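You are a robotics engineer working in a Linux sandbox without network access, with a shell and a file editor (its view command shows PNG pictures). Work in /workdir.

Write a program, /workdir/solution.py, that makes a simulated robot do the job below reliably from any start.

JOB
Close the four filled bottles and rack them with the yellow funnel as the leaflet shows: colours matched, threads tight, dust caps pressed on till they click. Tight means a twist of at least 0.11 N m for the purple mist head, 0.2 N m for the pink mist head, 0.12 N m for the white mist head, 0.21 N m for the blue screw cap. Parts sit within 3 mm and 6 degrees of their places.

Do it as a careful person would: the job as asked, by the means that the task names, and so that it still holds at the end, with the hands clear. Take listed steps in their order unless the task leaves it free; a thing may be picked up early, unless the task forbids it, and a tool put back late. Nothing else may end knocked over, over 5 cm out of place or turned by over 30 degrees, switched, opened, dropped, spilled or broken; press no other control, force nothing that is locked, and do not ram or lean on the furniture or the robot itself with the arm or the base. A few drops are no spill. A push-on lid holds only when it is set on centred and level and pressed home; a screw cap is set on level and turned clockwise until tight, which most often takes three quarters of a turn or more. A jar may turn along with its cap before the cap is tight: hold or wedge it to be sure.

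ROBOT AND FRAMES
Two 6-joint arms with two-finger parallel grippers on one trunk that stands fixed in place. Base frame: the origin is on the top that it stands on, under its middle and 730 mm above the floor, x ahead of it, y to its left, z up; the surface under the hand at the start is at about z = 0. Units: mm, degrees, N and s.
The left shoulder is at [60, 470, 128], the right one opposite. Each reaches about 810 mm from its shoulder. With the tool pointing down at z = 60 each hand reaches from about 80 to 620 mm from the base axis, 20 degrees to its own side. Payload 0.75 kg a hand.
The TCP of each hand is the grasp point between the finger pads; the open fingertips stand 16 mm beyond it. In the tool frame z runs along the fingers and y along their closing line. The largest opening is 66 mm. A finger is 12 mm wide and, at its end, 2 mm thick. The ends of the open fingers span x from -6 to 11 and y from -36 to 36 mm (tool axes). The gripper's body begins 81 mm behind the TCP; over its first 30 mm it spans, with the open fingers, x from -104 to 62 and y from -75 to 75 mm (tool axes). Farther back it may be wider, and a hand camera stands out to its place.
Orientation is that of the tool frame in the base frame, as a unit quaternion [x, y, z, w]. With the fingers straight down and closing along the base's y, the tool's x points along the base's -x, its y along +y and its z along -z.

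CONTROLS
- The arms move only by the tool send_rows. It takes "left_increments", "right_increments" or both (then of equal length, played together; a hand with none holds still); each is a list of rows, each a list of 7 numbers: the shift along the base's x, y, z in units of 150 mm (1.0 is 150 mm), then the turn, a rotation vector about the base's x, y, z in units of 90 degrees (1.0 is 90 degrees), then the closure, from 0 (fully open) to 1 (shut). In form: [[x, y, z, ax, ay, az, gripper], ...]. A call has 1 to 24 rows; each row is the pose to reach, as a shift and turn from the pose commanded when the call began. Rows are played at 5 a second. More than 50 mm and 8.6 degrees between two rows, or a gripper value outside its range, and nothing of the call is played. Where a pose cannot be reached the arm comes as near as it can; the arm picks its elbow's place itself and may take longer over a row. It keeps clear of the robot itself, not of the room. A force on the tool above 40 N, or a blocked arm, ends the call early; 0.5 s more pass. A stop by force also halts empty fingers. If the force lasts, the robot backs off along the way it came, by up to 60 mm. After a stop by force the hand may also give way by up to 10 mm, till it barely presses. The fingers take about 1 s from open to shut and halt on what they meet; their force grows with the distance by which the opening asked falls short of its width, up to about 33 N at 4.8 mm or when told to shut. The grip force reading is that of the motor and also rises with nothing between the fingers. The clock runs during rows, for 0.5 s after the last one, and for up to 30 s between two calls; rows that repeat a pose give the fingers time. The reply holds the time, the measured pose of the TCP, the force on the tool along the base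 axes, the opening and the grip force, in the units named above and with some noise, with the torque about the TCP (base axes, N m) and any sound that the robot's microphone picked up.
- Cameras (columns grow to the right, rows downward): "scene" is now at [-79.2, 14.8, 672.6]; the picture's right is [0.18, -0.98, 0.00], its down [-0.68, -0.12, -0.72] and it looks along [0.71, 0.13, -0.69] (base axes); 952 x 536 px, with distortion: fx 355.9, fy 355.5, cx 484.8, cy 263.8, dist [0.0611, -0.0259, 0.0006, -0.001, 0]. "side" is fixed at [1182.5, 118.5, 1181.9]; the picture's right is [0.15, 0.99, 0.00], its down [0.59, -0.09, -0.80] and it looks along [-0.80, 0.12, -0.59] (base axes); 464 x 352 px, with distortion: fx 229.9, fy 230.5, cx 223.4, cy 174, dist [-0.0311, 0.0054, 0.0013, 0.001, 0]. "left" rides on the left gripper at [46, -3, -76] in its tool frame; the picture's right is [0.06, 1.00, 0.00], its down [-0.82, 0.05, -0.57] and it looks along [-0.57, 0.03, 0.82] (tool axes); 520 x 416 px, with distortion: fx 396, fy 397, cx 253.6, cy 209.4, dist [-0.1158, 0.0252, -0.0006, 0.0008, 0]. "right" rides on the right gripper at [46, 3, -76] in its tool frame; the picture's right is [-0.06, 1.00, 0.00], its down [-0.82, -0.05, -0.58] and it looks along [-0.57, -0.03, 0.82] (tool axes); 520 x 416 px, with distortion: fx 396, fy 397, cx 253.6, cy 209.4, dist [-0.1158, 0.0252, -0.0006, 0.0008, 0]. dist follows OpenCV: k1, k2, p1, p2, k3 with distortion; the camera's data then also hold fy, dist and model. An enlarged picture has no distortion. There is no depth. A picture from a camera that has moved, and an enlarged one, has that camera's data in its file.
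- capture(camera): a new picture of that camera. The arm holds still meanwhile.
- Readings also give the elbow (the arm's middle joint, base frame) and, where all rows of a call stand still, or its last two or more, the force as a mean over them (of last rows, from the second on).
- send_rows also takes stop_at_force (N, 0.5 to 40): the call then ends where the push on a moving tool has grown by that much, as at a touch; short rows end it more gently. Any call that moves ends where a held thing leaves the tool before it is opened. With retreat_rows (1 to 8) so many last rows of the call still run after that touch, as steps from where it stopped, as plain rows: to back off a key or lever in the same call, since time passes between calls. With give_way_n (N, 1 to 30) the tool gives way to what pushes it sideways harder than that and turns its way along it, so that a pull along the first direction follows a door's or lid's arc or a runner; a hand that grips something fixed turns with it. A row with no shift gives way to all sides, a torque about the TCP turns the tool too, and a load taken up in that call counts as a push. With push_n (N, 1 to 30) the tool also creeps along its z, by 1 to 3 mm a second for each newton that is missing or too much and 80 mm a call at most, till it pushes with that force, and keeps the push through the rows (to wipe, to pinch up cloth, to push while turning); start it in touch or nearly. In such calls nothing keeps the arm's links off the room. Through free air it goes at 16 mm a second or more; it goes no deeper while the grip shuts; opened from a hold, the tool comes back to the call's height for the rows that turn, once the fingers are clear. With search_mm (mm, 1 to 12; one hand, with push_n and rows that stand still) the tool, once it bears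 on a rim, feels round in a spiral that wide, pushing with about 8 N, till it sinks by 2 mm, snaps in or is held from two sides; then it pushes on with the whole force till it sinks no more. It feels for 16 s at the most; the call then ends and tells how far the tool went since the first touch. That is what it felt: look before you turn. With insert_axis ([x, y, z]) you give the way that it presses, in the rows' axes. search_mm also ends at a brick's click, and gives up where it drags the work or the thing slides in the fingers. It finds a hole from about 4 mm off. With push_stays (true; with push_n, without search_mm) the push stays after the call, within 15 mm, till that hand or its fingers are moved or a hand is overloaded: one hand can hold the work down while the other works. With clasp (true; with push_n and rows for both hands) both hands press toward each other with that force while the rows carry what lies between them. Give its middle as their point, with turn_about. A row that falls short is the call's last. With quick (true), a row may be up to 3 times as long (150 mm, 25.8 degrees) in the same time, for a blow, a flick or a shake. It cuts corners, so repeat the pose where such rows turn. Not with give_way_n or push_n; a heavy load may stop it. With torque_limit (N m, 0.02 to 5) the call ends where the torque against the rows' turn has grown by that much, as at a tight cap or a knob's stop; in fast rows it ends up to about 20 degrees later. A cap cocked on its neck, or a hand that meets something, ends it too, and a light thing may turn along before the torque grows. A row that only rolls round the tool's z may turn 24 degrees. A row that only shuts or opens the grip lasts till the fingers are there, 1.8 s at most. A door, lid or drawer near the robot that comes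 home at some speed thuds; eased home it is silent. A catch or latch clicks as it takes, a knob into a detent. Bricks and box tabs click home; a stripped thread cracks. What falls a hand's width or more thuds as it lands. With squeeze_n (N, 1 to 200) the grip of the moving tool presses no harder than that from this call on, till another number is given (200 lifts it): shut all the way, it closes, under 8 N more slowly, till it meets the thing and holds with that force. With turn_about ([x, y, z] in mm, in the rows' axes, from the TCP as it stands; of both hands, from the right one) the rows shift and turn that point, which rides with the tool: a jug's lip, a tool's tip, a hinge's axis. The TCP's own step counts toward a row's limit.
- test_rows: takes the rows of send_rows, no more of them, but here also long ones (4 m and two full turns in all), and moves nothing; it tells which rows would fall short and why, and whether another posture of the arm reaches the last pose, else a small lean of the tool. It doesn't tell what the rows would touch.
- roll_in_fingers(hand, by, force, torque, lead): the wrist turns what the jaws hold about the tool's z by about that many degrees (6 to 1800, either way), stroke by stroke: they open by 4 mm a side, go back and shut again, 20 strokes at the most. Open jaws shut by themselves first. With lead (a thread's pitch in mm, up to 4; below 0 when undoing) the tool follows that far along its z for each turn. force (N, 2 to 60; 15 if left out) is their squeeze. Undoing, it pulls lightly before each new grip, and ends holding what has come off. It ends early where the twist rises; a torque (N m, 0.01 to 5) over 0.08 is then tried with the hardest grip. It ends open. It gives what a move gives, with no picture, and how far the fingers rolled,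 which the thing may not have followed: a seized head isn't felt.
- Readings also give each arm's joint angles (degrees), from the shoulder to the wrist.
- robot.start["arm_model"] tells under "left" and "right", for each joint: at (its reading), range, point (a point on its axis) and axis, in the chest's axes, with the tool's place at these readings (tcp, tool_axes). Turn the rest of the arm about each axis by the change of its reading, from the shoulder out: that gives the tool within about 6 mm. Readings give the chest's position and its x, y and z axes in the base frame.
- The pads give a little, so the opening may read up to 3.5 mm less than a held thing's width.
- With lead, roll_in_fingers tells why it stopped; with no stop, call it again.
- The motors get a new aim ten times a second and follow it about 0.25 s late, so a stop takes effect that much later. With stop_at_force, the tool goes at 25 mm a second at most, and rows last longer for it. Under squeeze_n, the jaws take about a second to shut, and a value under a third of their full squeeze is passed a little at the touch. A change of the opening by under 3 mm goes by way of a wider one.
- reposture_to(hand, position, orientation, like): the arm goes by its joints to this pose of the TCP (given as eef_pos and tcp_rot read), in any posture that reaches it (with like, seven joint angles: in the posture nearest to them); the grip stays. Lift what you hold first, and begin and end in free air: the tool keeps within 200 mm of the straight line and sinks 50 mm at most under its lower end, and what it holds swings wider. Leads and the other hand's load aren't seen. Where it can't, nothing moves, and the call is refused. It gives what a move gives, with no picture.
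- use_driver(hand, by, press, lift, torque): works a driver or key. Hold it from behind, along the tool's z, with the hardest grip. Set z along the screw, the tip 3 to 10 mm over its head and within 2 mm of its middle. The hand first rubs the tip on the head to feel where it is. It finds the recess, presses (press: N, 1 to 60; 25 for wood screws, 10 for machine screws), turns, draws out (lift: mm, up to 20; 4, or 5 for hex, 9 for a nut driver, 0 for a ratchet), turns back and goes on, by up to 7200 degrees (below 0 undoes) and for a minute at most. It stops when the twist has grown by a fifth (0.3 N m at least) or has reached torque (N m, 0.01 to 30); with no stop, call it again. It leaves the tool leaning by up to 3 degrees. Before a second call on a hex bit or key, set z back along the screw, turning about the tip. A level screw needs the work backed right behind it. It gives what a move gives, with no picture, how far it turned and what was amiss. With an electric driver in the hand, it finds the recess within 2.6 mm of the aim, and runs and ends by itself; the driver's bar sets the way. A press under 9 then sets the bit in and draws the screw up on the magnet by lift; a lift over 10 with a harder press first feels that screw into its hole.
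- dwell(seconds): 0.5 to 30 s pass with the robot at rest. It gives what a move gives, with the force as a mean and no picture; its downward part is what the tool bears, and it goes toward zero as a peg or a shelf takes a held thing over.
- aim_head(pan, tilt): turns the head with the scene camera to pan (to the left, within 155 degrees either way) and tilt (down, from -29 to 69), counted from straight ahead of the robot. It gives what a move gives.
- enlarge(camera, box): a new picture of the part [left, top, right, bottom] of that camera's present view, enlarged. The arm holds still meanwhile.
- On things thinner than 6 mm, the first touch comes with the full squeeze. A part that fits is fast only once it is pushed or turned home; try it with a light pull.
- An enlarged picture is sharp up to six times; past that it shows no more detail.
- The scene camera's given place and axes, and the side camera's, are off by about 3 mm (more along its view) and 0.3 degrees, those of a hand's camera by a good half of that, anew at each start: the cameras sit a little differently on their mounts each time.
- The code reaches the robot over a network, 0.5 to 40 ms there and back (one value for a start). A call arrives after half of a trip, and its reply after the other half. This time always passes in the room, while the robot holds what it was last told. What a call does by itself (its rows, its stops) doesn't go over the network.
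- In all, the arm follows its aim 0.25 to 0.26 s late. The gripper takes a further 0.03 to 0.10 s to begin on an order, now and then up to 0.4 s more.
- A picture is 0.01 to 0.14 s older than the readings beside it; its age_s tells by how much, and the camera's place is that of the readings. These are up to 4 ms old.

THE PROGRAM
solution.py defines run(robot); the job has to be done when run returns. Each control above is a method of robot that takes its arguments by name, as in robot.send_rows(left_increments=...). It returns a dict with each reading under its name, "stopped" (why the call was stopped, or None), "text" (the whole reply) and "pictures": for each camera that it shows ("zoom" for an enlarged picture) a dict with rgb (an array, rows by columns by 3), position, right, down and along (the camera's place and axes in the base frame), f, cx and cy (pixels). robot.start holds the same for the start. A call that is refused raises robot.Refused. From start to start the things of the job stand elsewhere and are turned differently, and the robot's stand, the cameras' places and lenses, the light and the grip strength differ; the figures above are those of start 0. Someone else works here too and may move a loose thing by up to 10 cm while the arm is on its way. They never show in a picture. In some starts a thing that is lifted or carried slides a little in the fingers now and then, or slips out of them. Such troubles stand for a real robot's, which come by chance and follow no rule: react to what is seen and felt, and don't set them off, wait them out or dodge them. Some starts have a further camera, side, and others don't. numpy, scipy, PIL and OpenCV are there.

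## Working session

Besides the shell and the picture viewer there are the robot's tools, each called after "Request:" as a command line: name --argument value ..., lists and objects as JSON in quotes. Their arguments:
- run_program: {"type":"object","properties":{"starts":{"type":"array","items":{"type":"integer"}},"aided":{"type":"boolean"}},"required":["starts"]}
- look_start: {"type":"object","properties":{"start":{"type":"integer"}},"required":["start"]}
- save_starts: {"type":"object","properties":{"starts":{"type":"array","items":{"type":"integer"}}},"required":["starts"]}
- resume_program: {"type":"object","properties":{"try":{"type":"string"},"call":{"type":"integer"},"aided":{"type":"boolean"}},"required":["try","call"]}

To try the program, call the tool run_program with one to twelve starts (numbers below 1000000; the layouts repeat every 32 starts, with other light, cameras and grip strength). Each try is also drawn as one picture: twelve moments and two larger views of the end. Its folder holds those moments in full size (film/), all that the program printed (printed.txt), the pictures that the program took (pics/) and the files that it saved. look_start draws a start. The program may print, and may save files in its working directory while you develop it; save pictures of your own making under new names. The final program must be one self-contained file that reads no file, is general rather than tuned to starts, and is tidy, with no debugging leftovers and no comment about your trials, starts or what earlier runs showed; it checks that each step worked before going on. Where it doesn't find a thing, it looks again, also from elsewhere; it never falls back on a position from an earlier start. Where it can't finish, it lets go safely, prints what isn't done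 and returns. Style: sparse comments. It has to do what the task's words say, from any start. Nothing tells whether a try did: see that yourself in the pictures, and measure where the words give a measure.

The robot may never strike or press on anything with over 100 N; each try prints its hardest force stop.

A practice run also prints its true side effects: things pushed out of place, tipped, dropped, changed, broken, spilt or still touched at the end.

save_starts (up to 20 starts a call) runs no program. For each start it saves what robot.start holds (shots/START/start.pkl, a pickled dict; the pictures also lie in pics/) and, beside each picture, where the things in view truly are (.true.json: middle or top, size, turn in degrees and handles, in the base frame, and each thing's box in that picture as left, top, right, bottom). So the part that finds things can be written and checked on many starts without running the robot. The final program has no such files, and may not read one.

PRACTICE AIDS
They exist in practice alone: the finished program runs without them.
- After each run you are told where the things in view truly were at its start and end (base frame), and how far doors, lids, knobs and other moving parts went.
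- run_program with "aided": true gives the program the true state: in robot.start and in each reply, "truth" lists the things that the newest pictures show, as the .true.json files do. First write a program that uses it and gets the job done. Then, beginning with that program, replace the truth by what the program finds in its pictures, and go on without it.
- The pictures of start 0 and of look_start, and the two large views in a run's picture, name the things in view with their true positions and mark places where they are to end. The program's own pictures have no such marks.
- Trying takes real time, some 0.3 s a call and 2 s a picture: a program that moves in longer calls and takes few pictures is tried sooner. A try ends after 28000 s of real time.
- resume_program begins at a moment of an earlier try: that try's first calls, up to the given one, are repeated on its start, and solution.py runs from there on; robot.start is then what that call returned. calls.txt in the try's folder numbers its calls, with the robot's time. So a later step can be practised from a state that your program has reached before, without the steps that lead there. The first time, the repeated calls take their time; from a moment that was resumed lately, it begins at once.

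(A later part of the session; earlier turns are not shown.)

```bash
cd /workdir && cat src/10_arm.py src/20_view.py
```

```text
# ---------------------------------------------------------------- arms

JOINTS = [0, 1, 3, 4, 5, 6]
# Expected size of each error: joint zeros, sag, camera place and turn, shoulder place and tilt, links.
ERROR_SIZE = np.r_[rad([2, 2, 2, 4, 3, 4]), rad([0.15, 0.3, 1, 1]), [1.5] * 3, rad([0.2] * 3),
                   8, 8, 1, rad([0.2, 0.2]), 0.5, 0.5]
STIFFNESS = vec(4, 5.8, 4.2, 2.5, 3, 0.25) / rad(1)


class Arm:
    """Kinematics of one arm, with the errors of its readings learnt from its camera."""

    def __init__(self, name, start):
        self.name = name
        model = start["arm_model"][name]
        point, axis = np.array(model["point"])[JOINTS], np.array(model["axis"])[JOINTS]
        at = rad(model["at"])[JOINTS]
        self.shoulder = point[1] + start["chest position"]
        self.upper = np.linalg.norm(point[2] - point[1])
        self.fore = np.linalg.norm(point[4] - point[2])
        self.hand = np.linalg.norm(model["tcp"] - point[4])
        self.crank = np.arccos((point[2] - point[1])[2] / self.upper)
        self.crank *= np.sign(np.cross(UP, point[2] - point[1]) @ axis[1])
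        self.crank -= at[1]
        self.limits = rad(model["range"])[JOINTS]
        self.errors = np.zeros(len(ERROR_SIZE))
        self.doubt = np.diag(ERROR_SIZE ** 2)
        self.sightings = []
        self.mounts = []
        self.closure = 0.0
        self.stickiness, self.heading = np.ones(6), np.zeros(6)
        self.read(start)
        self.sense_command()
        self.held = self.hold = self.grip = self.origin = None
        self.note_mount(start["pictures"][name])

    def read(self, reply):
        self.read_p = np.array(reply[self.name + "_eef_pos"], float)
        self.read_R = Rotation.from_quat(reply[self.name + "_tcp_rot"]).as_matrix()
        self.q = self.solve(self.read_p, self.read_R)[0]
        self.gap = reply[self.name + "_finger_gap"]
        self.force = vec(*reply[self.name + "_wrist_force"])
        self.torque = vec(*reply[self.name + "_torque"])

    def sense_command(self):
        """Reckons what the motors are aiming at from how hard they work."""
        self.command = self.q - self.give(self.q)[1] - self.strain(self.q, self.force, self.torque)

    def note_mount(self, picture):
        axes = np.array([picture["right"], picture["down"], picture["along"]]).T
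        self.mounts.append((self.read_R.T @ (picture["position"] - self.read_p), self.read_R.T @ axes))
        self.mount_p = np.mean([m[0] for m in self.mounts], 0)
        self.mount_R = Rotation.from_matrix([m[1] for m in self.mounts]).mean().as_matrix()

    def chain(self, q, longer=np.zeros(2)):
        """Tool place and axes, elbow, wrist and the six joint axes for ideal joints."""
        R0 = about(2, q[..., 0])
        upper = apply(R0 @ about(1, q[..., 1] + self.crank), UP) * (self.upper + longer[..., :1])
        R2 = R0 @ about(1, q[..., 1] + q[..., 2])
        elbow = self.shoulder + upper
        wrist = elbow + R2[..., 2] * (self.fore + longer[..., 1:])
        R3 = R2 @ about(2, q[..., 3])
        R = R3 @ about(1, q[..., 4]) @ about(2, q[..., 5])
        axes = np.stack([R0[..., 2], R0[..., 1], R0[..., 1], R2[..., 2], R3[..., 1], R[..., 2]], -2)
        return wrist + R[..., 2] * self.hand, R, elbow, wrist, axes

    def solve(self, p, R):
        """Ideal joints for a tool pose, and how far (radians) they stay inside their limits."""
        w = p - R[..., 2] * self.hand - self.shoulder
        reach = (np.sum(w * w, -1) - self.upper ** 2 - self.fore ** 2) / (2 * self.upper * self.fore)
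        bend = np.arccos(np.clip(reach, -1, 1))
        q0 = np.arctan2(w[..., 1], w[..., 0])
        q1 = (np.arctan2(norm(w[..., :2]), w[..., 2]) - self.crank
              - np.arctan2(self.fore * np.sin(bend), self.upper + self.fore * np.cos(bend)))
        q2 = bend + self.crank
        M = flip(about(2, q0) @ about(1, q1 + q2)) @ R
        q = np.stack([q0, q1, q2, np.arctan2(M[..., 1, 2], M[..., 0, 2]),
                      np.arccos(np.clip(M[..., 2, 2], -1, 1)), np.arctan2(M[..., 2, 1], -M[..., 2, 0])], -1)
        room = np.minimum(q - self.limits[:, 0], self.limits[:, 1] - q).min(-1)
        return q, np.minimum(np.minimum(room, q[..., 4] - rad(15)), bend - rad(14))

    def moments(self, q):
        """Rough gravity torques on shoulder, elbow, forearm roll and wrist."""
        p, R, elbow, wrist, axes = self.chain(q)
        weights = [(8, (self.shoulder + elbow) / 2), (8.5, (elbow + wrist) / 2), (8.5, p + apply(R, [0, 0, -100]))]
        out = []
        for j, pivot, first in (1, self.shoulder, 0), (2, elbow, 1), (3, wrist, 2), (4, wrist, 2):
            out.append(sum(w * np.sum(np.cross(UP, c - pivot) * axes[..., j, :], -1) for w, c in weights[first:]))
        return np.stack(out, -1) / 1000

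    def give(self, q):
        """How far each joint sticks behind its command, and how far it droops."""
        load = np.insert(self.moments(q), [0, 4], 0, -1)
        stick = vec(0.18, 0.5, 0.42, 0.13, 0.21, 0.2) + vec(0, 0.09, 0, 0.1, 0, 0) * np.abs(load)
        return rad(stick * self.stickiness), rad(vec(0, 0.155, 0.08, 0.45, 0.1, 0) * load)

    def strain(self, q, force, torque=np.zeros(3)):
        """How far the commands must lie beyond the joints for the tool to push like this."""
        p, _, elbow, wrist, axes = self.chain(q)
        pivots = np.stack(np.broadcast_arrays(self.shoulder, self.shoulder, elbow, wrist, wrist, wrist), -2)
        return np.sum(axes * (np.cross(p[..., None, :] - pivots, force) / 1000 + torque), -1) / STIFFNESS

    def true(self, q, errors=None):
        """Where the tool really is when the joints read q."""
        e = self.errors if errors is None else errors
        sag = np.insert(e[..., 6:10] * (self.moments(q) - [4.5, 3.5, 0, 0]), [0, 4], 0, -1)
        p, R = self.chain(q + e[..., :6] + sag, e[..., 21:23])[:2]
        lean = turn(np.insert(e[..., 19:21], 2, 0, -1))
        return self.shoulder + e[..., 16:19] + apply(lean, p - self.shoulder), lean @ R

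    def camera(self, q, errors=None):
        e = self.errors if errors is None else errors
        p, R = self.true(q, e)
        return p + apply(R, self.mount_p + e[..., 10:13]), R @ turn(e[..., 13:16]) @ self.mount_R

    def pose(self):
        return self.true(self.q)

    def joints_for(self, p, R):
        """Readings at which the tool really is at this pose, and the room left to the limits."""
        aim_p, aim_R = p, R
        for _ in range(4):
            q, room = self.solve(aim_p, aim_R)
            got_p, got_R = self.true(q)
            aim_p, aim_R = self.chain(q)[:2]
            aim_p, aim_R = aim_p + p - got_p, R @ flip(got_R) @ aim_R
        q, room = self.solve(aim_p, aim_R)
        return q, np.where(norm(self.true(q)[0] - p) < 1, room, -1)

    def camera_slopes(self, q):
        steps = np.diag(ERROR_SIZE * 1e-2)[:, None]
        p, R = self.camera(q)
        dp, dR = self.camera(q, self.errors + steps)
        slopes = np.concatenate([dp - p, turn_of(dR @ flip(R))], -1) / (ERROR_SIZE * 1e-2)[:, None, None]
        return p, R, slopes.transpose(1, 2, 0)

    def camera_doubt(self):
        J = self.camera_slopes(self.q[None])[2][0]
        return J @ self.doubt @ J.T

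    def learn(self, p, R, information):
        """Refits the errors with one more measured camera pose."""
        slop = np.diag([0.3 ** 2] * 3 + [rad(0.06) ** 2] * 3)
        weight = np.linalg.solve(np.eye(6) + information @ slop, information)
        self.sightings.append((self.q, p, R, weight))
        q, seen_p, seen_R, weights = (np.array(v) for v in zip(*self.sightings))
        prior = np.diag(ERROR_SIZE ** -2.0)
        for step in range(5):
            p, R, J = self.camera_slopes(q)
            miss = np.concatenate([seen_p - p, turn_of(seen_R @ flip(R))], -1)
            misfit = np.einsum("ni,nij,nj->n", miss, weights, miss)
            if step < 2:
                misfit[-1] = 0
            JW = flip(J) @ (weights / (1 + misfit / 20)[:, None, None])
            self.doubt = np.linalg.inv((JW @ J).sum(0) + prior)
            self.errors = self.errors + self.doubt @ (apply(JW, miss).sum(0) - prior @ self.errors)


# ---------------------------------------------------------------- pictures and landmarks

class View:
    """A picture with its camera's pose; R has the columns right, down and along."""

    def __init__(self, picture):
        self.rgb = np.asarray(picture["rgb"])
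        self.p = np.array(picture["position"], float)
        self.R = Rotation.from_matrix(np.array([picture["right"], picture["down"], picture["along"]]).T).as_matrix()
        self.f = vec(picture["f"], picture.get("fy", picture["f"]))
        self.c = vec(picture["cx"], picture["cy"]) - 0.5
        self.dist = np.array(picture.get("dist", np.zeros(5)), float)
        self.size = vec(*self.rgb.shape[1::-1])
        self.soft = cv2.GaussianBlur(self.rgb.astype("f4"), (0, 0), 0.7)
        self.grey = self.soft.mean(2)
        self.blocked = np.zeros(self.rgb.shape[:2], "f4")
        self.tones, self.paints = None, {}

    def pixel(self, X, p=None, R=None):
        Y = (X - (self.p if p is None else p)) @ (self.R if R is None else R)
        x, y = np.moveaxis(np.clip(Y[..., :2] / np.maximum(Y[..., 2:], 1), -1.6, 1.6), -1, 0)
        k1, k2, p1, p2 = self.dist[:4]
        r = x * x + y * y
        k = 1 + k1 * r + k2 * r * r
        return np.stack([x * k + 2 * p1 * x * y + p2 * (r + 2 * x * x),
                         y * k + p1 * (r + 2 * y * y) + 2 * p2 * x * y], -1) * self.f + self.c

    def ray(self, u):
        K = np.array([[self.f[0], 0, self.c[0]], [0, self.f[1], self.c[1]], [0, 0, 1]])
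        x = cv2.undistortPoints(np.reshape(u, (-1, 1, 2)).astype(float), K, self.dist)[:, 0]
        return unit(np.c_[x, np.ones(len(x))] @ self.R.T).reshape(np.shape(u)[:-1] + (3,))

    def at_height(self, u, z):
        d = self.ray(u)
        return self.p + d * ((z - self.p[2]) / np.minimum(d[..., 2], -1e-3))[..., None]

    def sees(self, u):
        return sample(self.blocked, u, 1.0) < 0.01

    def scale(self, X):
        """Pixels to the millimetre at these points."""
        return self.f[0] / np.maximum((X - self.p) @ self.R[:, 2], 10)

    def paint(self, colour):
        """For each pixel and each paint of a part of this colour, how alike they look."""
        if colour not in self.paints:
            own, liquid = likeness(self.tones, colour), likeness(self.tones, "liquid")
            self.paints[colour] = np.dstack([0 * own, own, liquid])
        return self.paints[colour]

    def block(self, points):
        cv2.fillConvexPoly(self.blocked, cv2.convexHull(self.pixel(points).reshape(-1, 2).astype("i4")), 1.0)


def ramp(x, zero, one):
    return np.clip((x - zero) / (one - zero), 0, 1)


def likeness(tones, colour):
    light, red, blue = cv2.split(tones)
    if colour == "purple":
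        return ramp(np.minimum(red, blue), 0.1, 0.3)
    if colour == "pink":
        return ramp(red + 0.9 * blue, 0.11, 0.19) * ramp(blue, 0.2, 0.08) * ramp(light, -1.4, -1)
    if colour == "blue":
        return ramp(blue, 0.12, 0.35) * ramp(red, 0, -0.12)
    if colour == "yellow":
        return ramp(blue, -0.5, -1)
    if colour == "green":
        return ramp(red, -0.08, -0.25) * ramp(blue, 0.25, 0.1)
    if colour == "label":
        return np.maximum(likeness(tones, "green"), likeness(tones, "liquid"))
    if colour == "liquid":
        return (ramp(blue + 0.8 * red, -0.06, -0.14) * ramp(blue, -0.7, -0.5) * ramp(red, -0.12, -0.04)
                * ramp(light, -1.1, -0.8))
    warm = np.maximum(ramp(red - blue, 0.025, 0.06), ramp(light, 0.25, 0.4))
    return warm * ramp(np.abs(red), 0.115, 0.08) * ramp(np.abs(blue), 0.2, 0.15) * ramp(light, -0.9, -0.5)


def sample(image, u, outside=np.nan):
    flat = u.reshape(-1, 2).astype("f4")
    count = len(flat)
    flat = np.concatenate([flat, np.zeros((-count % 512 + 512, 2), "f4")]).reshape(-1, 512, 2)
    out = cv2.remap(image, flat, None, cv2.INTER_LINEAR, borderMode=cv2.BORDER_CONSTANT, borderValue=(outside,) * 4)
    return out.reshape((-1,) + image.shape[2:])[:count].reshape(u.shape[:-1] + image.shape[2:])


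def outline(x0, x1, y0, y1, z, step=5, bright=1):
    """Edge samples of a level rectangle: point, direction to the bright side, direction along."""
    out = []
    for x in np.arange(x0 + step / 2, x1, step):
        out += [((x, y0, z), (0, bright, 0), (1, 0, 0)), ((x, y1, z), (0, -bright, 0), (1, 0, 0))]
    for y in np.arange(y0 + step / 2, y1, step):
        out += [((x0, y, z), (bright, 0, 0), (0, 1, 0)), ((x1, y, z), (-bright, 0, 0), (0, 1, 0))]
    return np.array(out, float)


def hole(x, y, z, radius):
    out = about(2, np.linspace(0, 2 * np.pi, int(radius) + 8, endpoint=False))
    return np.stack([out[:, :, 0] * radius + (x, y, z), out[:, :, 0], out[:, :, 1]], 1)


class Fixture:
    """A rigid landmark that stands on the table: its edges and boxes in its own frame."""

    def __init__(self, edges, boxes, lean=0.0):
        self.own_edges = np.concatenate(edges)
        self.lean = about(1, lean)
        self.boxes = [(vec(*b[::2]), vec(*b[1::2])) for b in boxes]
        self.place(np.zeros(3))

    def place(self, pose):
        self.pose = pose
        self.p, self.R = vec(pose[0], pose[1], 0), about(2, pose[2]) @ self.lean
        self.edges = self.own_edges @ self.R.T
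        self.edges[:, 0] += self.p

    def point(self, *own):
        return self.p + self.R @ vec(*own)

    def own(self, X):
        return (X - self.p) @ self.R

    def bounds(self):
        corners = vec(*[c for box in self.boxes for c in itertools.product(*zip(*box))]) @ self.R.T + self.p
        return corners.min(0), corners.max(0)

    def distance(self, X):
        X = self.own(X)
        gaps = [np.maximum(lo - X, X - hi) for lo, hi in self.boxes]
        return np.min([norm(np.maximum(g, 0)) + np.minimum(g.max(-1), 0) for g in gaps], 0)

    def hides(self, X, eye, margin=0.0):
        X = self.own(X)
        X, d = np.moveaxis(X, -1, 0).copy(), np.moveaxis(self.own(eye) - X + 1e-9, -1, 0).copy()
        hidden = np.zeros(X.shape[1:], bool)
        for lo, hi in self.boxes:
            enter, leave = 0, 1
            for k in range(3):
                a, b = (lo[k] - margin - X[k]) / d[k], (hi[k] + margin - X[k]) / d[k]
                enter, leave = np.maximum(enter, np.minimum(a, b)), np.minimum(leave, np.maximum(a, b))
            hidden |= enter < leave
        return hidden


RACK_HOLES = {"label": (125, 27.5), "purple": (50, 16.6), "pink": (-12, 16.6), "white": (-78, 19.7),
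              "yellow": (-140, 6.5)}
STAND_HOLES = 0, -55, -110, -175


def make_rack():
    labels = [outline(-36, -24, y - 15, y + 15, 32, 4, -1) for y in (50, -12, -78)]
    holes = [hole(4, y, 31.3, radius + 0.6) for y, radius in RACK_HOLES.values()]
    return Fixture([outline(-40, 40, -165, 165, 32)] + labels + holes, [(-40, 40, -165, 165, 0, 32)])


def make_board():
    edges = [outline(-74.5, 74.5, -219.7, 219.7, 7.4, 6), outline(22, 58, -210, 30, 93.8)]
    return Fixture(edges, [(-75, 75, -220, 220, 0, 8), (22, 58, -210, 30, 82, 94),
                           (22, 58, 22, 30, 0, 82), (22, 58, -210, -202, 0, 82)])


def make_leaflet():
    return Fixture([outline(0, 300, -210, 210, 0, 12)], [(0, 300, -210, 210, -12, 0)], rad(-61))


def edge_normals(view, edges, p=None, R=None):
    X, bright, along = edges[:, 0], edges[:, 1], edges[:, 2]
    u = view.pixel(X, p, R)
    n = unit((view.pixel(X + along, p, R) - u)[:, ::-1] * (1, -1))
    return u, n * np.sign(np.sum((view.pixel(X + bright, p, R) - u) * n, 1))[:, None]


def peak(slope, steps, reach, cap, favour=1.0):
    """Offset and height of the best peak in each row of slope."""
    slope = np.nan_to_num(slope, nan=1e6)
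    is_peak = (slope[:, 1:-1] >= slope[:, 2:]) & (slope[:, 1:-1] > slope[:, :-2]) & (slope[:, 1:-1] < 1e5)
    worth = (np.minimum(slope, cap) * favour)[:, 1:-1] * np.exp(-0.5 * (steps[1:-1] / reach) ** 2)
    i = np.argmax(np.where(is_peak, worth, -1), 1) + 1
    rows = np.arange(len(slope))
    a, b, c = slope[rows, i - 1], slope[rows, i], slope[rows, i + 1]
    shift = np.clip(0.5 * (a - c) / np.minimum(a - 2 * b + c, -1e-6), -1, 1)
    return steps[i] + shift * (steps[1] - steps[0]), np.where(is_peak[rows, i - 1], b, 0)


def edge_offsets(view, u, n, reach):
    steps = np.arange(-reach - 1, reach + 1.01, 0.5)
    profile = sample(view.grey, u[:, None] + n[:, None] * steps[:, None])
    level = np.nan_to_num(profile, nan=255).mean(1, keepdims=True) + 20
    offset, height = peak((profile[:, 2:] - profile[:, :-2]) / level, steps[1:-1], reach, 0.2)
    return offset, (height > 0.025) & view.sees(u + n * offset[:, None])


def robust_step(J, offset, scale, prior, pull, noise):
    step = np.zeros(J.shape[1])
    for _ in range(6):
        miss = offset - J @ step
        JW = J.T / (1 + (miss / scale) ** 2) ** 2 / noise ** 2
        step = np.linalg.solve(JW @ J + prior, JW @ offset + prior @ pull)
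    return step, JW @ J, miss


def gradients(grey, blur):
    soft = cv2.GaussianBlur(np.log(grey + 25), (0, 0), blur)
    return np.dstack([cv2.Sobel(soft, cv2.CV_32F, 1, 0), cv2.Sobel(soft, cv2.CV_32F, 0, 1)]) / 8


def edge_support(slope, u, n):
    return np.clip(np.sum(sample(slope, u, 0) * n, -1), -0.02, 0.04)


def best_apart(scores, places, apart, count):
    """Indices of the best scores whose places lie some way from each other."""
    scores, chosen = np.array(scores, float), []
    while len(chosen) < count and np.isfinite(scores.max()):
        chosen.append(scores.argmax())
        scores[norm(places - places[chosen[-1]]) < apart] = -np.inf
    return chosen


def likely_turns(view, edges):
    """Turns of the camera, up to some degrees, that lay the edges well on the picture."""
    slope = gradients(view.grey, 2.5) * (1 - view.blocked[..., None])
    u, n = edge_normals(view, edges)
    near = np.flatnonzero((u > -80).all(1) & (u < view.size + 80).all(1))[::3]
    pan = np.arange(-12, 12.1, 0.75)
    turns = rad(list(itertools.product(pan, pan, np.arange(-10, 10.1, 2))))
    R = view.R @ turn(turns)
    support = edge_support(slope, view.pixel(edges[near, 0], None, R), n[near]) @ (edges[near, 2, :2] ** 2)
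    return R[best_apart(np.sqrt(support.clip(0)).sum(1), turns * (1, 1, 0.4), rad(2), 8)]


def locate_camera(view, edges, doubt, reaches):
    """Moves the view's camera till the edges fit. Gives the information gained, how many edges fit,
    how many should, and the share of the expected information that they give in the worst direction."""
    prior, start_p, start_R = np.linalg.inv(doubt), view.expected[0], view.expected[1]
    for reach in reaches:
        u, n = edge_normals(view, edges)
        offset, good = edge_offsets(view, u, n, reach)
        steps = np.diag([0.1] * 3 + [1e-3] * 3)
        shifted = view.pixel(edges[:, 0], view.p + steps[:, None, :3], turn(steps[:, 3:]) @ view.R)
        J = np.sum((shifted - u) * n, 2).T / np.diag(steps)
        pull = np.r_[start_p - view.p, turn_of(start_R @ view.R.T)]
        step, information, miss = robust_step(J[good], offset[good], reach / 4, prior, pull, 1.0)
        view.p, view.R = view.p + step[:3], turn(step[3:]) @ view.R
    fitting, seen = J[good][np.abs(miss) < 0.7], J[view.sees(u)]
    share = eigh(fitting.T @ fitting + prior, seen.T @ seen + prior, eigvals_only=True)[0]
    return information, len(fitting), len(seen), share


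def search_fixture(view, fixture, xs, ys):
    """Likely poses of a fixture from its edges, anywhere on a grid of places."""
    slope = gradients(view.grey, 2)
    places = vec(*itertools.product(xs, ys, [0]))
    poses, scores = [], []
    for yaw in rad(np.arange(-21, 21.1, 3)):
        fixture.place(vec(0, 0, yaw))
        edges = fixture.edges[::max(1, len(fixture.edges) // 50) | 1]
        X = places[:, None] + edges[:, 0]
        u = view.pixel(X)
        n = unit(view.pixel(X + edges[:, 1]) - u)
        scores.append(np.sqrt((edge_support(slope, u, n) @ edges[:, 2, 1::-1] ** 2).clip(0)).sum(1))
        poses.append(places + UP * yaw)
    poses = np.concatenate(poses)
    return poses[best_apart(np.concatenate(scores), poses[:, :2], 20, 4)]


def fit_fixtures(view, fixtures, reaches, camera_doubt, hidden=lambda X: False):
    """Refines the fixtures' poses and the camera together; gives the share of each one's edges that fit."""
    sizes = np.r_[vec(3, 3, 3, *rad([0.3] * 3)) * camera_doubt, [20, 20, 0.2] * len(fixtures)]
    owner = np.concatenate([[k] * len(f.edges) for k, f in enumerate(fixtures)])
    shown = ~np.asarray(hidden(np.concatenate([f.edges[:, 0] for f in fixtures])))
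    moved = np.zeros(len(sizes))
    for reach in reaches:
        edges = np.concatenate([f.edges for f in fixtures])
        X = edges[:, 0]
        u, n = edge_normals(view, edges)
        offset, good = edge_offsets(view, u, n, reach)
        good &= shown
        columns = [view.pixel(X, view.p + e[:3], turn(e[3:]) @ view.R) for e in np.diag(sizes[:6] * 0.01)]
        for k, f in enumerate(fixtures):
            for shift in (0.2, 0, 0), (0, 0.2, 0), np.cross(UP, X - f.p) * 0.002:
                columns.append(view.pixel(X + (owner == k)[:, None] * shift))
        J = np.sum((np.array(columns) - u) * n, 2).T / (sizes * 0.01)
        step, _, miss = robust_step(J[good], offset[good], reach / 4, np.diag(sizes ** -2.0), -moved, 1.0)
        moved += step
        view.p, view.R = view.p + step[:3], turn(step[3:6]) @ view.R
        for k, f in enumerate(fixtures):
            f.place(f.pose + step[6 + 3 * k:9 + 3 * k])
    return [np.sum((np.abs(miss) < 0.8) & (owner[good] == k)) / len(f.edges) for k, f in enumerate(fixtures)]
```

```bash
cd /workdir && cat src/40_look.py src/50_hands.py
```

```text
# ---------------------------------------------------------------- looking

BALL = unit(list(itertools.product((-1, -0.5, 0.5, 1), repeat=3)))


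def block_fingers(view, arm):
    p, R = arm.pose()
    corners = vec((8, -1.5, 18), (-8, -1.5, 18), (8, 5, 18), (14, -1.5, -25), (-16, -1.5, -25), (14, 22, -25),
                  (16, -1.5, -55), (-25, -1.5, -55), (16, 30, -55)) + (0, arm.gap / 2, 0)
    along = np.linspace(0, 1, 6)[:, None, None, None]
    for side in -1, 1:
        view.block(p + ((corners[:, None] * along + corners * (1 - along)) * (1, side, 1)) @ R.T)


def block_arm(view, arm):
    centres, radii = arm_balls(arm, arm.q, arm.gap)
    fingers = centres[radii == 0]
    groups = [fingers[side::2, None] + BALL * 3 for side in (0, 1)]
    groups += [centres[k] + BALL * (radii[k] * 1.15 + 5) for k in np.flatnonzero(radii)]
    for points in groups:
        if ((points - view.p) @ view.R[:, 2]).min() > 20:
            view.block(points)


class Looker(Mover):
    def hidden(self, X, eye, skip=()):
        """Which points lie behind something known."""
        hidden = np.zeros(X.shape[:-1], bool)
        for fixture in self.fixtures + [self.leaflet]:
            hidden |= fixture.hides(X, eye, -1.5)
        for part in self.placed():
            if part not in skip:
                hidden |= part.hides(X, eye, 1.5)
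        return hidden

    def balance(self, view, camera):
        """Gives the view its tones: brightness, redness and blueness, measured against the mat."""
        X = vec(*[self.board.point(x, y, 8) for x in range(-65, 66, 10) for y in range(-210, 211, 15)])
        u = view.pixel(X)
        u = u[view.sees(u) & ~self.hidden(X, view.p)]
        tones = np.log(view.soft + 6) @ np.array([[1 / 3, 1, 0], [1 / 3, -1, -1], [1 / 3, 0, 1]], "f4")
        if len(u) > 150 or camera not in self.casts:
            self.casts[camera] = np.nanmedian(sample(tones, u), 0)
        view.tones = tones - self.casts[camera]

    def look(self, arm):
        """A picture by a hand's camera, placed by the landmarks that it shows."""
        picture = self.call("capture", camera=arm.name)["pictures"][arm.name]
        arm.note_mount(picture)
        view = View(picture)
        view.p, view.R = view.expected = arm.camera(arm.q)
        block_fingers(view, arm)
        block_arm(view, self.other(arm))
        edges = np.concatenate([f.edges for f in self.fixtures])
        edges = edges[~self.hidden(edges[:, 0], view.p)]
        doubt = arm.camera_doubt() * 2 + np.diag([1.0] * 3 + [rad(0.25) ** 2] * 3)
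        unsure = np.sqrt(np.diag(doubt)[3:].max()) * view.f[0] > 8
        fits = []
        for R in likely_turns(view, edges) if unsure else [view.R]:
            view.p, view.R = view.expected[0], R
            fits.append(locate_camera(view, edges, doubt, (12, 9, 6, 4, 3, 2)) + (view.p, view.R))
        information, fitting, seen, share, p, R = max(fits, key=lambda fit: fit[1] * (fit[3] + 0.3))
        view.fit = fitting, seen, share, False  # DEV
        if (fitting > 30 and share > 0.15) if unsure else fitting > max(15, seen / 2):
            view.fit = fitting, seen, share, True  # DEV
            arm.learn(p, R, information)
        view.p, view.R = arm.camera(arm.q)
        self.balance(view, arm.name)
        return view

    def zoom(self, arm, view, centre, width):
        """An enlarged picture of about this width (mm) round a point of a view that was just taken."""
        half = np.clip(view.scale(centre) * width / 2, view.size[0] / 12, view.size[0] / 2 - 1)
        half = half * view.size / view.size[0]
        middle = np.clip(view.pixel(centre), half, view.size - half)
        box = [int(v) for v in np.r_[middle - half, middle + half]]
        camera = arm.name if arm else "scene"
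        zoomed = View(self.call("enlarge", camera=camera, box=box)["pictures"]["zoom"])
        zoomed.p, zoomed.R = view.p, view.R
        for other in self.arms:
            (block_fingers if other is arm else block_arm)(zoomed, other)
        self.balance(zoomed, camera)
        return zoomed

    def vantage(self, arm, target, distance, way=UP):
        """Brings a hand's camera to where it sees the target from about this direction."""
        ways = unit(unit(way) + self.random.normal(0, 0.25, (16, 1, 3)) * np.linspace(0, 1.5, 16)[:, None, None])
        R = frame(ways) @ about(2, rad(np.arange(0, 360, 15))) @ DOWN @ frame(unit(arm.mount_R @ (0, -0.2, 1))).T
        eyes = target + ways * distance
        q, room = arm.joints_for(eyes - R @ arm.mount_p, R)
        cost = norm((q - arm.q) * LEVERS) + 20 * angle_between(ways, way) + 4 * angle_between(R[..., 2], -UP)
        hidden = vec(*[any(f.hides(target + UP * 9, eye) for f in self.fixtures) for eye in eyes[:, 0]])
        usable = room > rad(3)
        q, cost = q[usable], (cost + 2000 * hidden[:, None])[usable]
        clear = self.hand_room(arm, q, 66, self.obstacles(arm)) > 25
        if not clear.any():
            raise Trouble("the %s hand cannot look there" % arm.name)
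        self.travel(arm, q[clear][cost[clear].argmin()])

    def overview(self, centre, width):
        return self.zoom(None, self.scene, centre, width)

    def scene_view(self):
        view = View(self.call("capture", camera="scene")["pictures"]["scene"])
        if self.scene:
            view.p, view.R = self.scene.p, self.scene.R
        return view

    def find_fixtures(self):
        self.call("aim_head", pan=-15, tilt=55)
        self.call("dwell", seconds=0.5)
        scene = self.scene = self.scene_view()
        shares = [self.find_fixture(scene, fixture, range(100, 600, 8)) for fixture in self.fixtures]
        view = self.overview((self.rack.p + self.board.p) / 2 + (20, 0, 20), 800)
        fit_fixtures(view, self.fixtures, (10, 6, 3, 2, 2), 1)
        scene.p, scene.R = view.p, view.R
        scene.grey = cv2.morphologyEx(scene.grey, cv2.MORPH_CLOSE, np.ones((5, 5)))
        if min(*shares, self.find_fixture(scene, self.leaflet, range(300, 700, 8))) < 0.3:
            raise Trouble("the rack, the stand or the leaflet is not in view")

    def find_fixture(self, view, fixture, xs):
        fits = []
        for pose in search_fixture(view, fixture, xs, range(-450, 450, 8)):
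            fixture.place(pose)
            fits.append((fit_fixtures(view, [fixture], (7, 7, 5, 3, 2), 0.01)[0], fixture.pose))
        share, pose = max(fits, key=lambda fit: fit[0])
        fixture.place(pose)
        return share
# ---------------------------------------------------------------- picking and placing

# The fingertips reach down to 'low' on the part and 'depth' past its axis; they come 'slack' wider than it is.
# A lying cap can also be taken askew, so that it turns between the fingers, or by its ends.
Hold = collections.namedtuple("Hold", "low width depth squeeze slack cost skew", defaults=(0,))
Plan = collections.namedtuple("Plan", "cost arm hold tilt yaw")
HOLDS = {SLIM: [Hold(32, 32, 12, 28, 15, 0), Hold(50, 32, 12, 28, 13, 12), Hold(80, 18, 7, 28, 15, 30)],
         STOUT: [Hold(32, 38, 12, 28, 15, 0), Hold(51, 38, 12, 28, 13, 12), Hold(82, 18, 7, 28, 15, 30)],
         REFILL: [Hold(66, 54, 12, 28, 12, 0), Hold(88, 54, 12, 28, 12, 12), Hold(127.5, 22, 7, 28, 15, 30)],
         FUNNEL: [Hold(48, 51.5, 8, 18, 14, 0)],
         HEAD: [Hold(74.5, 21, 7, 20, 15, 0), Hold(74, 21, 3.5, 20, 12, 6)],
         DUST_CAP: [Hold(7, 19, 7, 24, 15, 0), Hold(6, 19, 4, 24, 13, 6), Hold(3, 19, 4, 24, 8, 20),
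                    Hold(5, 19, 4, 24, 14, 40, 25), Hold(5, 19, 4, 24, 14, 40, -25), Hold(5, 22, 4, 24, 10, 30, 90)],
         SCREW_CAP: [Hold(3.5, 26, 6, 24, 15, 0), Hold(1.5, 26, 3.5, 24, 13, 6), Hold(1.5, 26, 4, 24, 8, 20),
                     Hold(1.5, 26, 4, 24, 12, 40, 20), Hold(1.5, 26, 4, 24, 12, 40, -20), Hold(1.5, 15, 4, 24, 12, 30, 90)]}
YAWS = rad(np.arange(-180, 180, 10))
TILTS = rad(np.arange(-140, 141, 10))
BACK = 45


def grasp_pose(p, axis, hold, tilt, yaw):
    R = frame(axis) @ about(2, yaw) @ about(1, tilt) @ DOWN @ about(2, rad(hold.skew))
    height = hold.low + hold.depth * np.maximum(np.cos(tilt), 0) + 6 * np.abs(np.sin(tilt))
    return p + axis * np.asarray(height)[..., None] - R[..., 2] * (16 - hold.depth), R


def opening(hold):
    return hold.width + hold.slack


def back_off(part, hold):
    """How far the hand draws back to be clear of a part."""
    return max(BACK, part.shape.height - hold.low + 6)


class Handler(Finder):
    def pose_costs(self, arm, part, at, R, hold, rise, host=None, margin=1.0):
        """The cost of having the open hand round a part in each of these poses, and of coming and leaving."""
        cost, joints, gap = np.full(len(at), np.inf), np.zeros((len(at), 6)), opening(hold)
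        ok = np.flatnonzero(R[:, 2, 2] < 0.05)
        if len(ok):
            back = R[ok, :, 2] * back_off(part, hold)
            places = at[ok] + np.array([0 * back, -back / 2, -back, 0 * back + UP * rise / 2, 0 * back + UP * rise])
            q, room = arm.joints_for(places, np.broadcast_to(R[ok], places.shape + (3,)))
            room = np.where(np.abs(q - q[0]).max(-1) < rad(60), room, -1).min(0)
            joints[ok] = q[0]
            X, radii = arm_balls(arm, q[0], gap)
            good = (room > rad(2) * margin) & (X[..., 2].min(-1) > margin)
            good &= clearance(X, radii, [part] + [host] * (host is not None), table=False) > 2 * margin - 1
            ok, q, room = ok[good], q[:, good], room[good]
        if len(ok):
            obstacles = self.obstacles(arm, [self.parts[part.name], host])
            X, radii = arm_balls(arm, q, gap)
            free = np.min([clearance(X[..., :TIP_POINTS, :], 0, obstacles, table=False) + 3, arm_room(X),
                           clearance(X[..., TIP_POINTS:, :], radii[TIP_POINTS:], obstacles)], (0, 1))
            cost[ok] = np.where(free > 3.5 * margin, 120 / np.maximum(free, 1) + 60 / np.degrees(room), np.inf)
        return cost, joints

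    def grasp_costs(self, arm, part, hold, rise, host, tilts):
        tilt, yaw = np.meshgrid(tilts, YAWS, indexing="ij")
        at, R = grasp_pose(part.p, part.axis, hold, tilt.ravel(), yaw.ravel())
        cost, q = self.pose_costs(arm, part, at, R, hold, rise, host)
        return cost.reshape(tilt.shape), q.reshape(tilt.shape + (6,))

    def lift_for(self, part):
        berth = self.berth(part)
        return max(berth.rise + 10, 32) if berth else 32

    def picks(self, part):
        """For each hand and hold, the tilts at which it can take the part, their costs and the joints."""
        for arm, hold in itertools.product(self.arms, HOLDS[part.shape]):
            if hold.skew and abs(part.axis[2]) > 0.2:
                continue
            tilts = TILTS[np.abs(np.abs(TILTS) - np.pi / 2) < rad(1 if hold.skew == 90 else 25 if hold.skew else 180)]
            cost, q = self.grasp_costs(arm, part, hold, self.lift_for(part), None, tilts)
            k = np.isfinite(cost).any(1)
            if k.any():
                yield arm, hold, tilts[k], cost[k], q[k]

    def plan(self, part, seat, picks=None):
        """The best way for one hand to take a part to a seat, or None."""
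        plans = []
        for arm, hold, tilts, pick, pick_q in self.picks(part) if picks is None else picks:
            place, place_q = self.grasp_costs(arm, part.moved(seat.p, seat.axis), hold._replace(skew=90 * (hold.skew == 90)),
                                              seat.rise + 14, seat.host, tilts)
            slant = np.abs(np.abs(tilts) - np.arccos(seat.axis[2]))
            cost = (pick[:, :, None] + place[:, None] + norm(pick_q[:, :, None] - place_q[:, None]) * 1.5
                    + (slant * 15 + (tilts > 0.2) * 6)[:, None, None] + hold.cost)
            t, a, _ = np.unravel_index(cost.argmin(), cost.shape)
            plans.append(Plan(cost.min(), arm, hold, tilts[t], YAWS[a]))
        return min((plan for plan in plans if np.isfinite(plan.cost)), key=lambda plan: plan.cost, default=None)

    def pick(self, part, plan):
        arm, hold = plan.arm, plan.hold
        planned, R = grasp_pose(part.p, part.axis, hold, plan.tilt, plan.yaw)
        back = R[:, 2] * back_off(part, hold)
        self.park(self.other(arm))
        arm.hold, arm.closure = hold, 1 - opening(hold) / 66
        self.travel(arm, arm.joints_for(planned - back, R)[0])
        self.glance()
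        self.confirm(part, self.look(arm))
        p, R = min((grasp_pose(part.p, part.axis, hold, plan.tilt, yaw) for yaw in rad(np.arange(360))),
                   key=lambda pose: norm(turn_of(pose[1] @ R.T)))
        if norm(p - planned) > 9:
            raise Trouble("the %s has shifted" % part.name)
        near = p - back + R[:, 2] * (17 if part.shape.opaque else 0)
        self.glide(arm, near, R)
        self.settle(arm, near, R, hold.slack / 10, 2)
        self.glide(arm, p - R[:, 2] * 2, R, 60)
        self.settle(arm, p, R, 1.0, 3)
        self.fingers(arm, 0, squeeze_n=hold.squeeze)
        gap = arm.gap
        if not -4.5 < gap - hold.width < 3:
            raise Lost("the fingers did not close on the %s" % part.name)
        (p, R), lift = arm.pose(), self.lift_for(part)
        arm.origin = self.berth(part) or Seat(part.p, axis=part.axis)
        axis = unit(part.axis @ R * ((0, 1, 0) if hold.skew == 90 else (1, 0, 1)))
        arm.held, arm.grip = part, ((part.middle() - p) @ R * (1, 0, 1) - axis * part.shape.middle, axis)
        self.glide(arm, p + UP * lift, R, 50)
        if self.check_grip(arm, self.look(arm)) > 6 or abs(arm.gap - gap) > 2.5:
            self.lower(arm, p, R, np.linspace(lift, 0, 11)[1:])
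            self.let_go(arm)
            part.p, part.axis = arm.origin.p, arm.origin.axis
            self.withdraw(arm, part)
            raise Trouble("the %s slid in the fingers" % part.name)

    def check_grip(self, arm, view):
        """Measures how the part sits in the fingers; gives how far it has slid since the last look."""
        part, (p, R) = arm.held, arm.pose()
        pinch = (p + R[:, 2] * 8 - part.p) @ part.axis
        sights = self.sights(part, [view], 30)
        slide, aside, tip = vec(*itertools.product(np.arange(-3, 15 + part.shape.height / 4, 3), range(-6, 7, 3),
                                                   rad(np.arange(-30, 31, 5)))).T
        axis = turn(R[:, 1] * tip[:, None]) @ part.axis
        foot = part.at(pinch) - axis * pinch - UP * slide[:, None] + np.cross(UP, R[:, 1]) * aside[:, None]
        paint = self.paint_score(part, foot, axis, sights, 2, 60)[0]
        prior = looseness((2.5, 1.5, 2.5), (1, 5, 1), R)
        fits = [self.refine(part, sights, looseness((1.5, 1.5, 1.5), (0.7, 1.5, 0.7), R), pinch, (2.5, 1.5, 1, 0.6))]
        fits += [self.refine(part.moved(foot[k], axis[k]), sights, prior, pinch + slide[k] * part.axis[2], (2.5, 1.5, 1, 0.6))
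                 for k in best_apart(paint, np.c_[slide, aside, tip * 30], 5, 12)]
        fit = max(fits, key=lambda fit: quality(fit) * (1.3 if fit is fits[0] else 1) + 0.1 * (fit is fits[0]))
        self.dbg = fit, fits  # DEV
        if quality(fit) < 0.55:
            return 0.0
        slid = norm(fit.part.middle() - part.middle())
        arm.grip = (fit.part.p - p) @ R, fit.part.axis @ R
        self.carry_along(arm)
        return slid

    def place_pose(self, arm, seat, R):
        """The tool poses, nearest to the orientations R, that have the held part on a seat."""
        R = swing(R @ arm.grip[1], seat.axis) @ R
        return seat.p - R @ arm.grip[0], R

    def aim(self, arm, seat_of, R):
        """Looks at the held part and at what it goes on; gives the tool's pose with the part seated."""
        view = self.look(arm)
        self.check_grip(arm, view)
        host = seat_of().host
        if host is not None:
            sights = [(view, things + [arm.held]) for view, things in self.sights(host, [view])]
            fit = self.refine(host, sights, looseness((1.5, 1.5, 0.5), (0.3, 0.3, 1)), host.shape.height, (2, 1.2, 0.8))
            if fit.edges > 0.4:
                host.p, host.axis = fit.part.p, UP
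        return self.place_pose(arm, seat_of(), R)

    def lower(self, arm, p, R, heights):
        """Goes down by stages till something bears; gives the height that is left."""
        for height in heights:
            stopped = self.straight(arm, p + UP * height, R, 50)
            if stopped or arm.pose()[0][2] - p[2] > height + 1.5 and arm.force[2] > 5:
                break
        return arm.pose()[0][2] - p[2]

    def put(self, arm, seat_of):
        """Sets the held part on its seat and keeps hold of it."""
        part, seat = arm.held, seat_of()
        at, R = self.place_pose(arm, seat, arm.pose()[1])
        at, R = self.place_pose(arm, seat, turn(YAWS[:, None] * seat.axis) @ R)
        cost, q = self.pose_costs(arm, part.moved(seat.p, seat.axis), at, R, arm.hold, seat.rise + 14, seat.host, 0.3)
        k = np.argmin(cost + norm(q - arm.q) * 1.5)
        if not np.isfinite(cost[k]):
            raise Trouble("the %s cannot be set down as it is held" % part.name)
        self.travel(arm, arm.joints_for(at[k] + UP * (seat.rise + 14), R[k])[0])
        self.glance()
        p, R = self.aim(arm, seat_of, R[k])
        mouth = seat.rise
        if part.shape is HEAD:
            self.hover(arm, p + UP * (mouth + 4), R, 1.5)
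            mouth = 7.5 if seat.host else 0
            self.glide(arm, p + UP * (mouth + 14), R, 60)
            p, R = self.aim(arm, seat_of, R)
        for attempt in range(7):
            aside = about(2, attempt * 2.1)[:, 0] * 1.2 * (attempt > 1)
            self.hover(arm, p + aside + UP * (mouth + 3.5), R, 0.6 if mouth else 1.5)
            home = self.lower(arm, p + aside, R, [mouth - 7, 0] if mouth > 12 else [-0.5]) < max(3.5, mouth - 10)
            if home and (part.shape is not FUNNEL or self.check_grip(arm, self.look(arm)) < 5):
                return
            self.glide(arm, p + UP * (mouth + 14), R, 60)
            p, R = self.aim(arm, seat_of, R)
        raise Trouble("the %s does not go onto its seat" % part.name)

    def hover(self, arm, p, R, within):
        self.glide(arm, p, R, 80)
        held = arm.held
        self.settle(arm, p, R, within, beyond=arm.grip[0] + arm.grip[1] * 72 * (held.shape is HEAD and within < 1))

    def let_go(self, arm):
        """Takes the load off the arm, then opens."""
        if abs(arm.force[2]) > 4:
            self.bear(arm, np.zeros(3))
        arm.held = None
        self.fingers(arm, opening(arm.hold))

    def withdraw(self, arm, part):
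        p, R = arm.pose()
        self.glide(arm, p - R[:, 2] * back_off(part, arm.hold), R)
```

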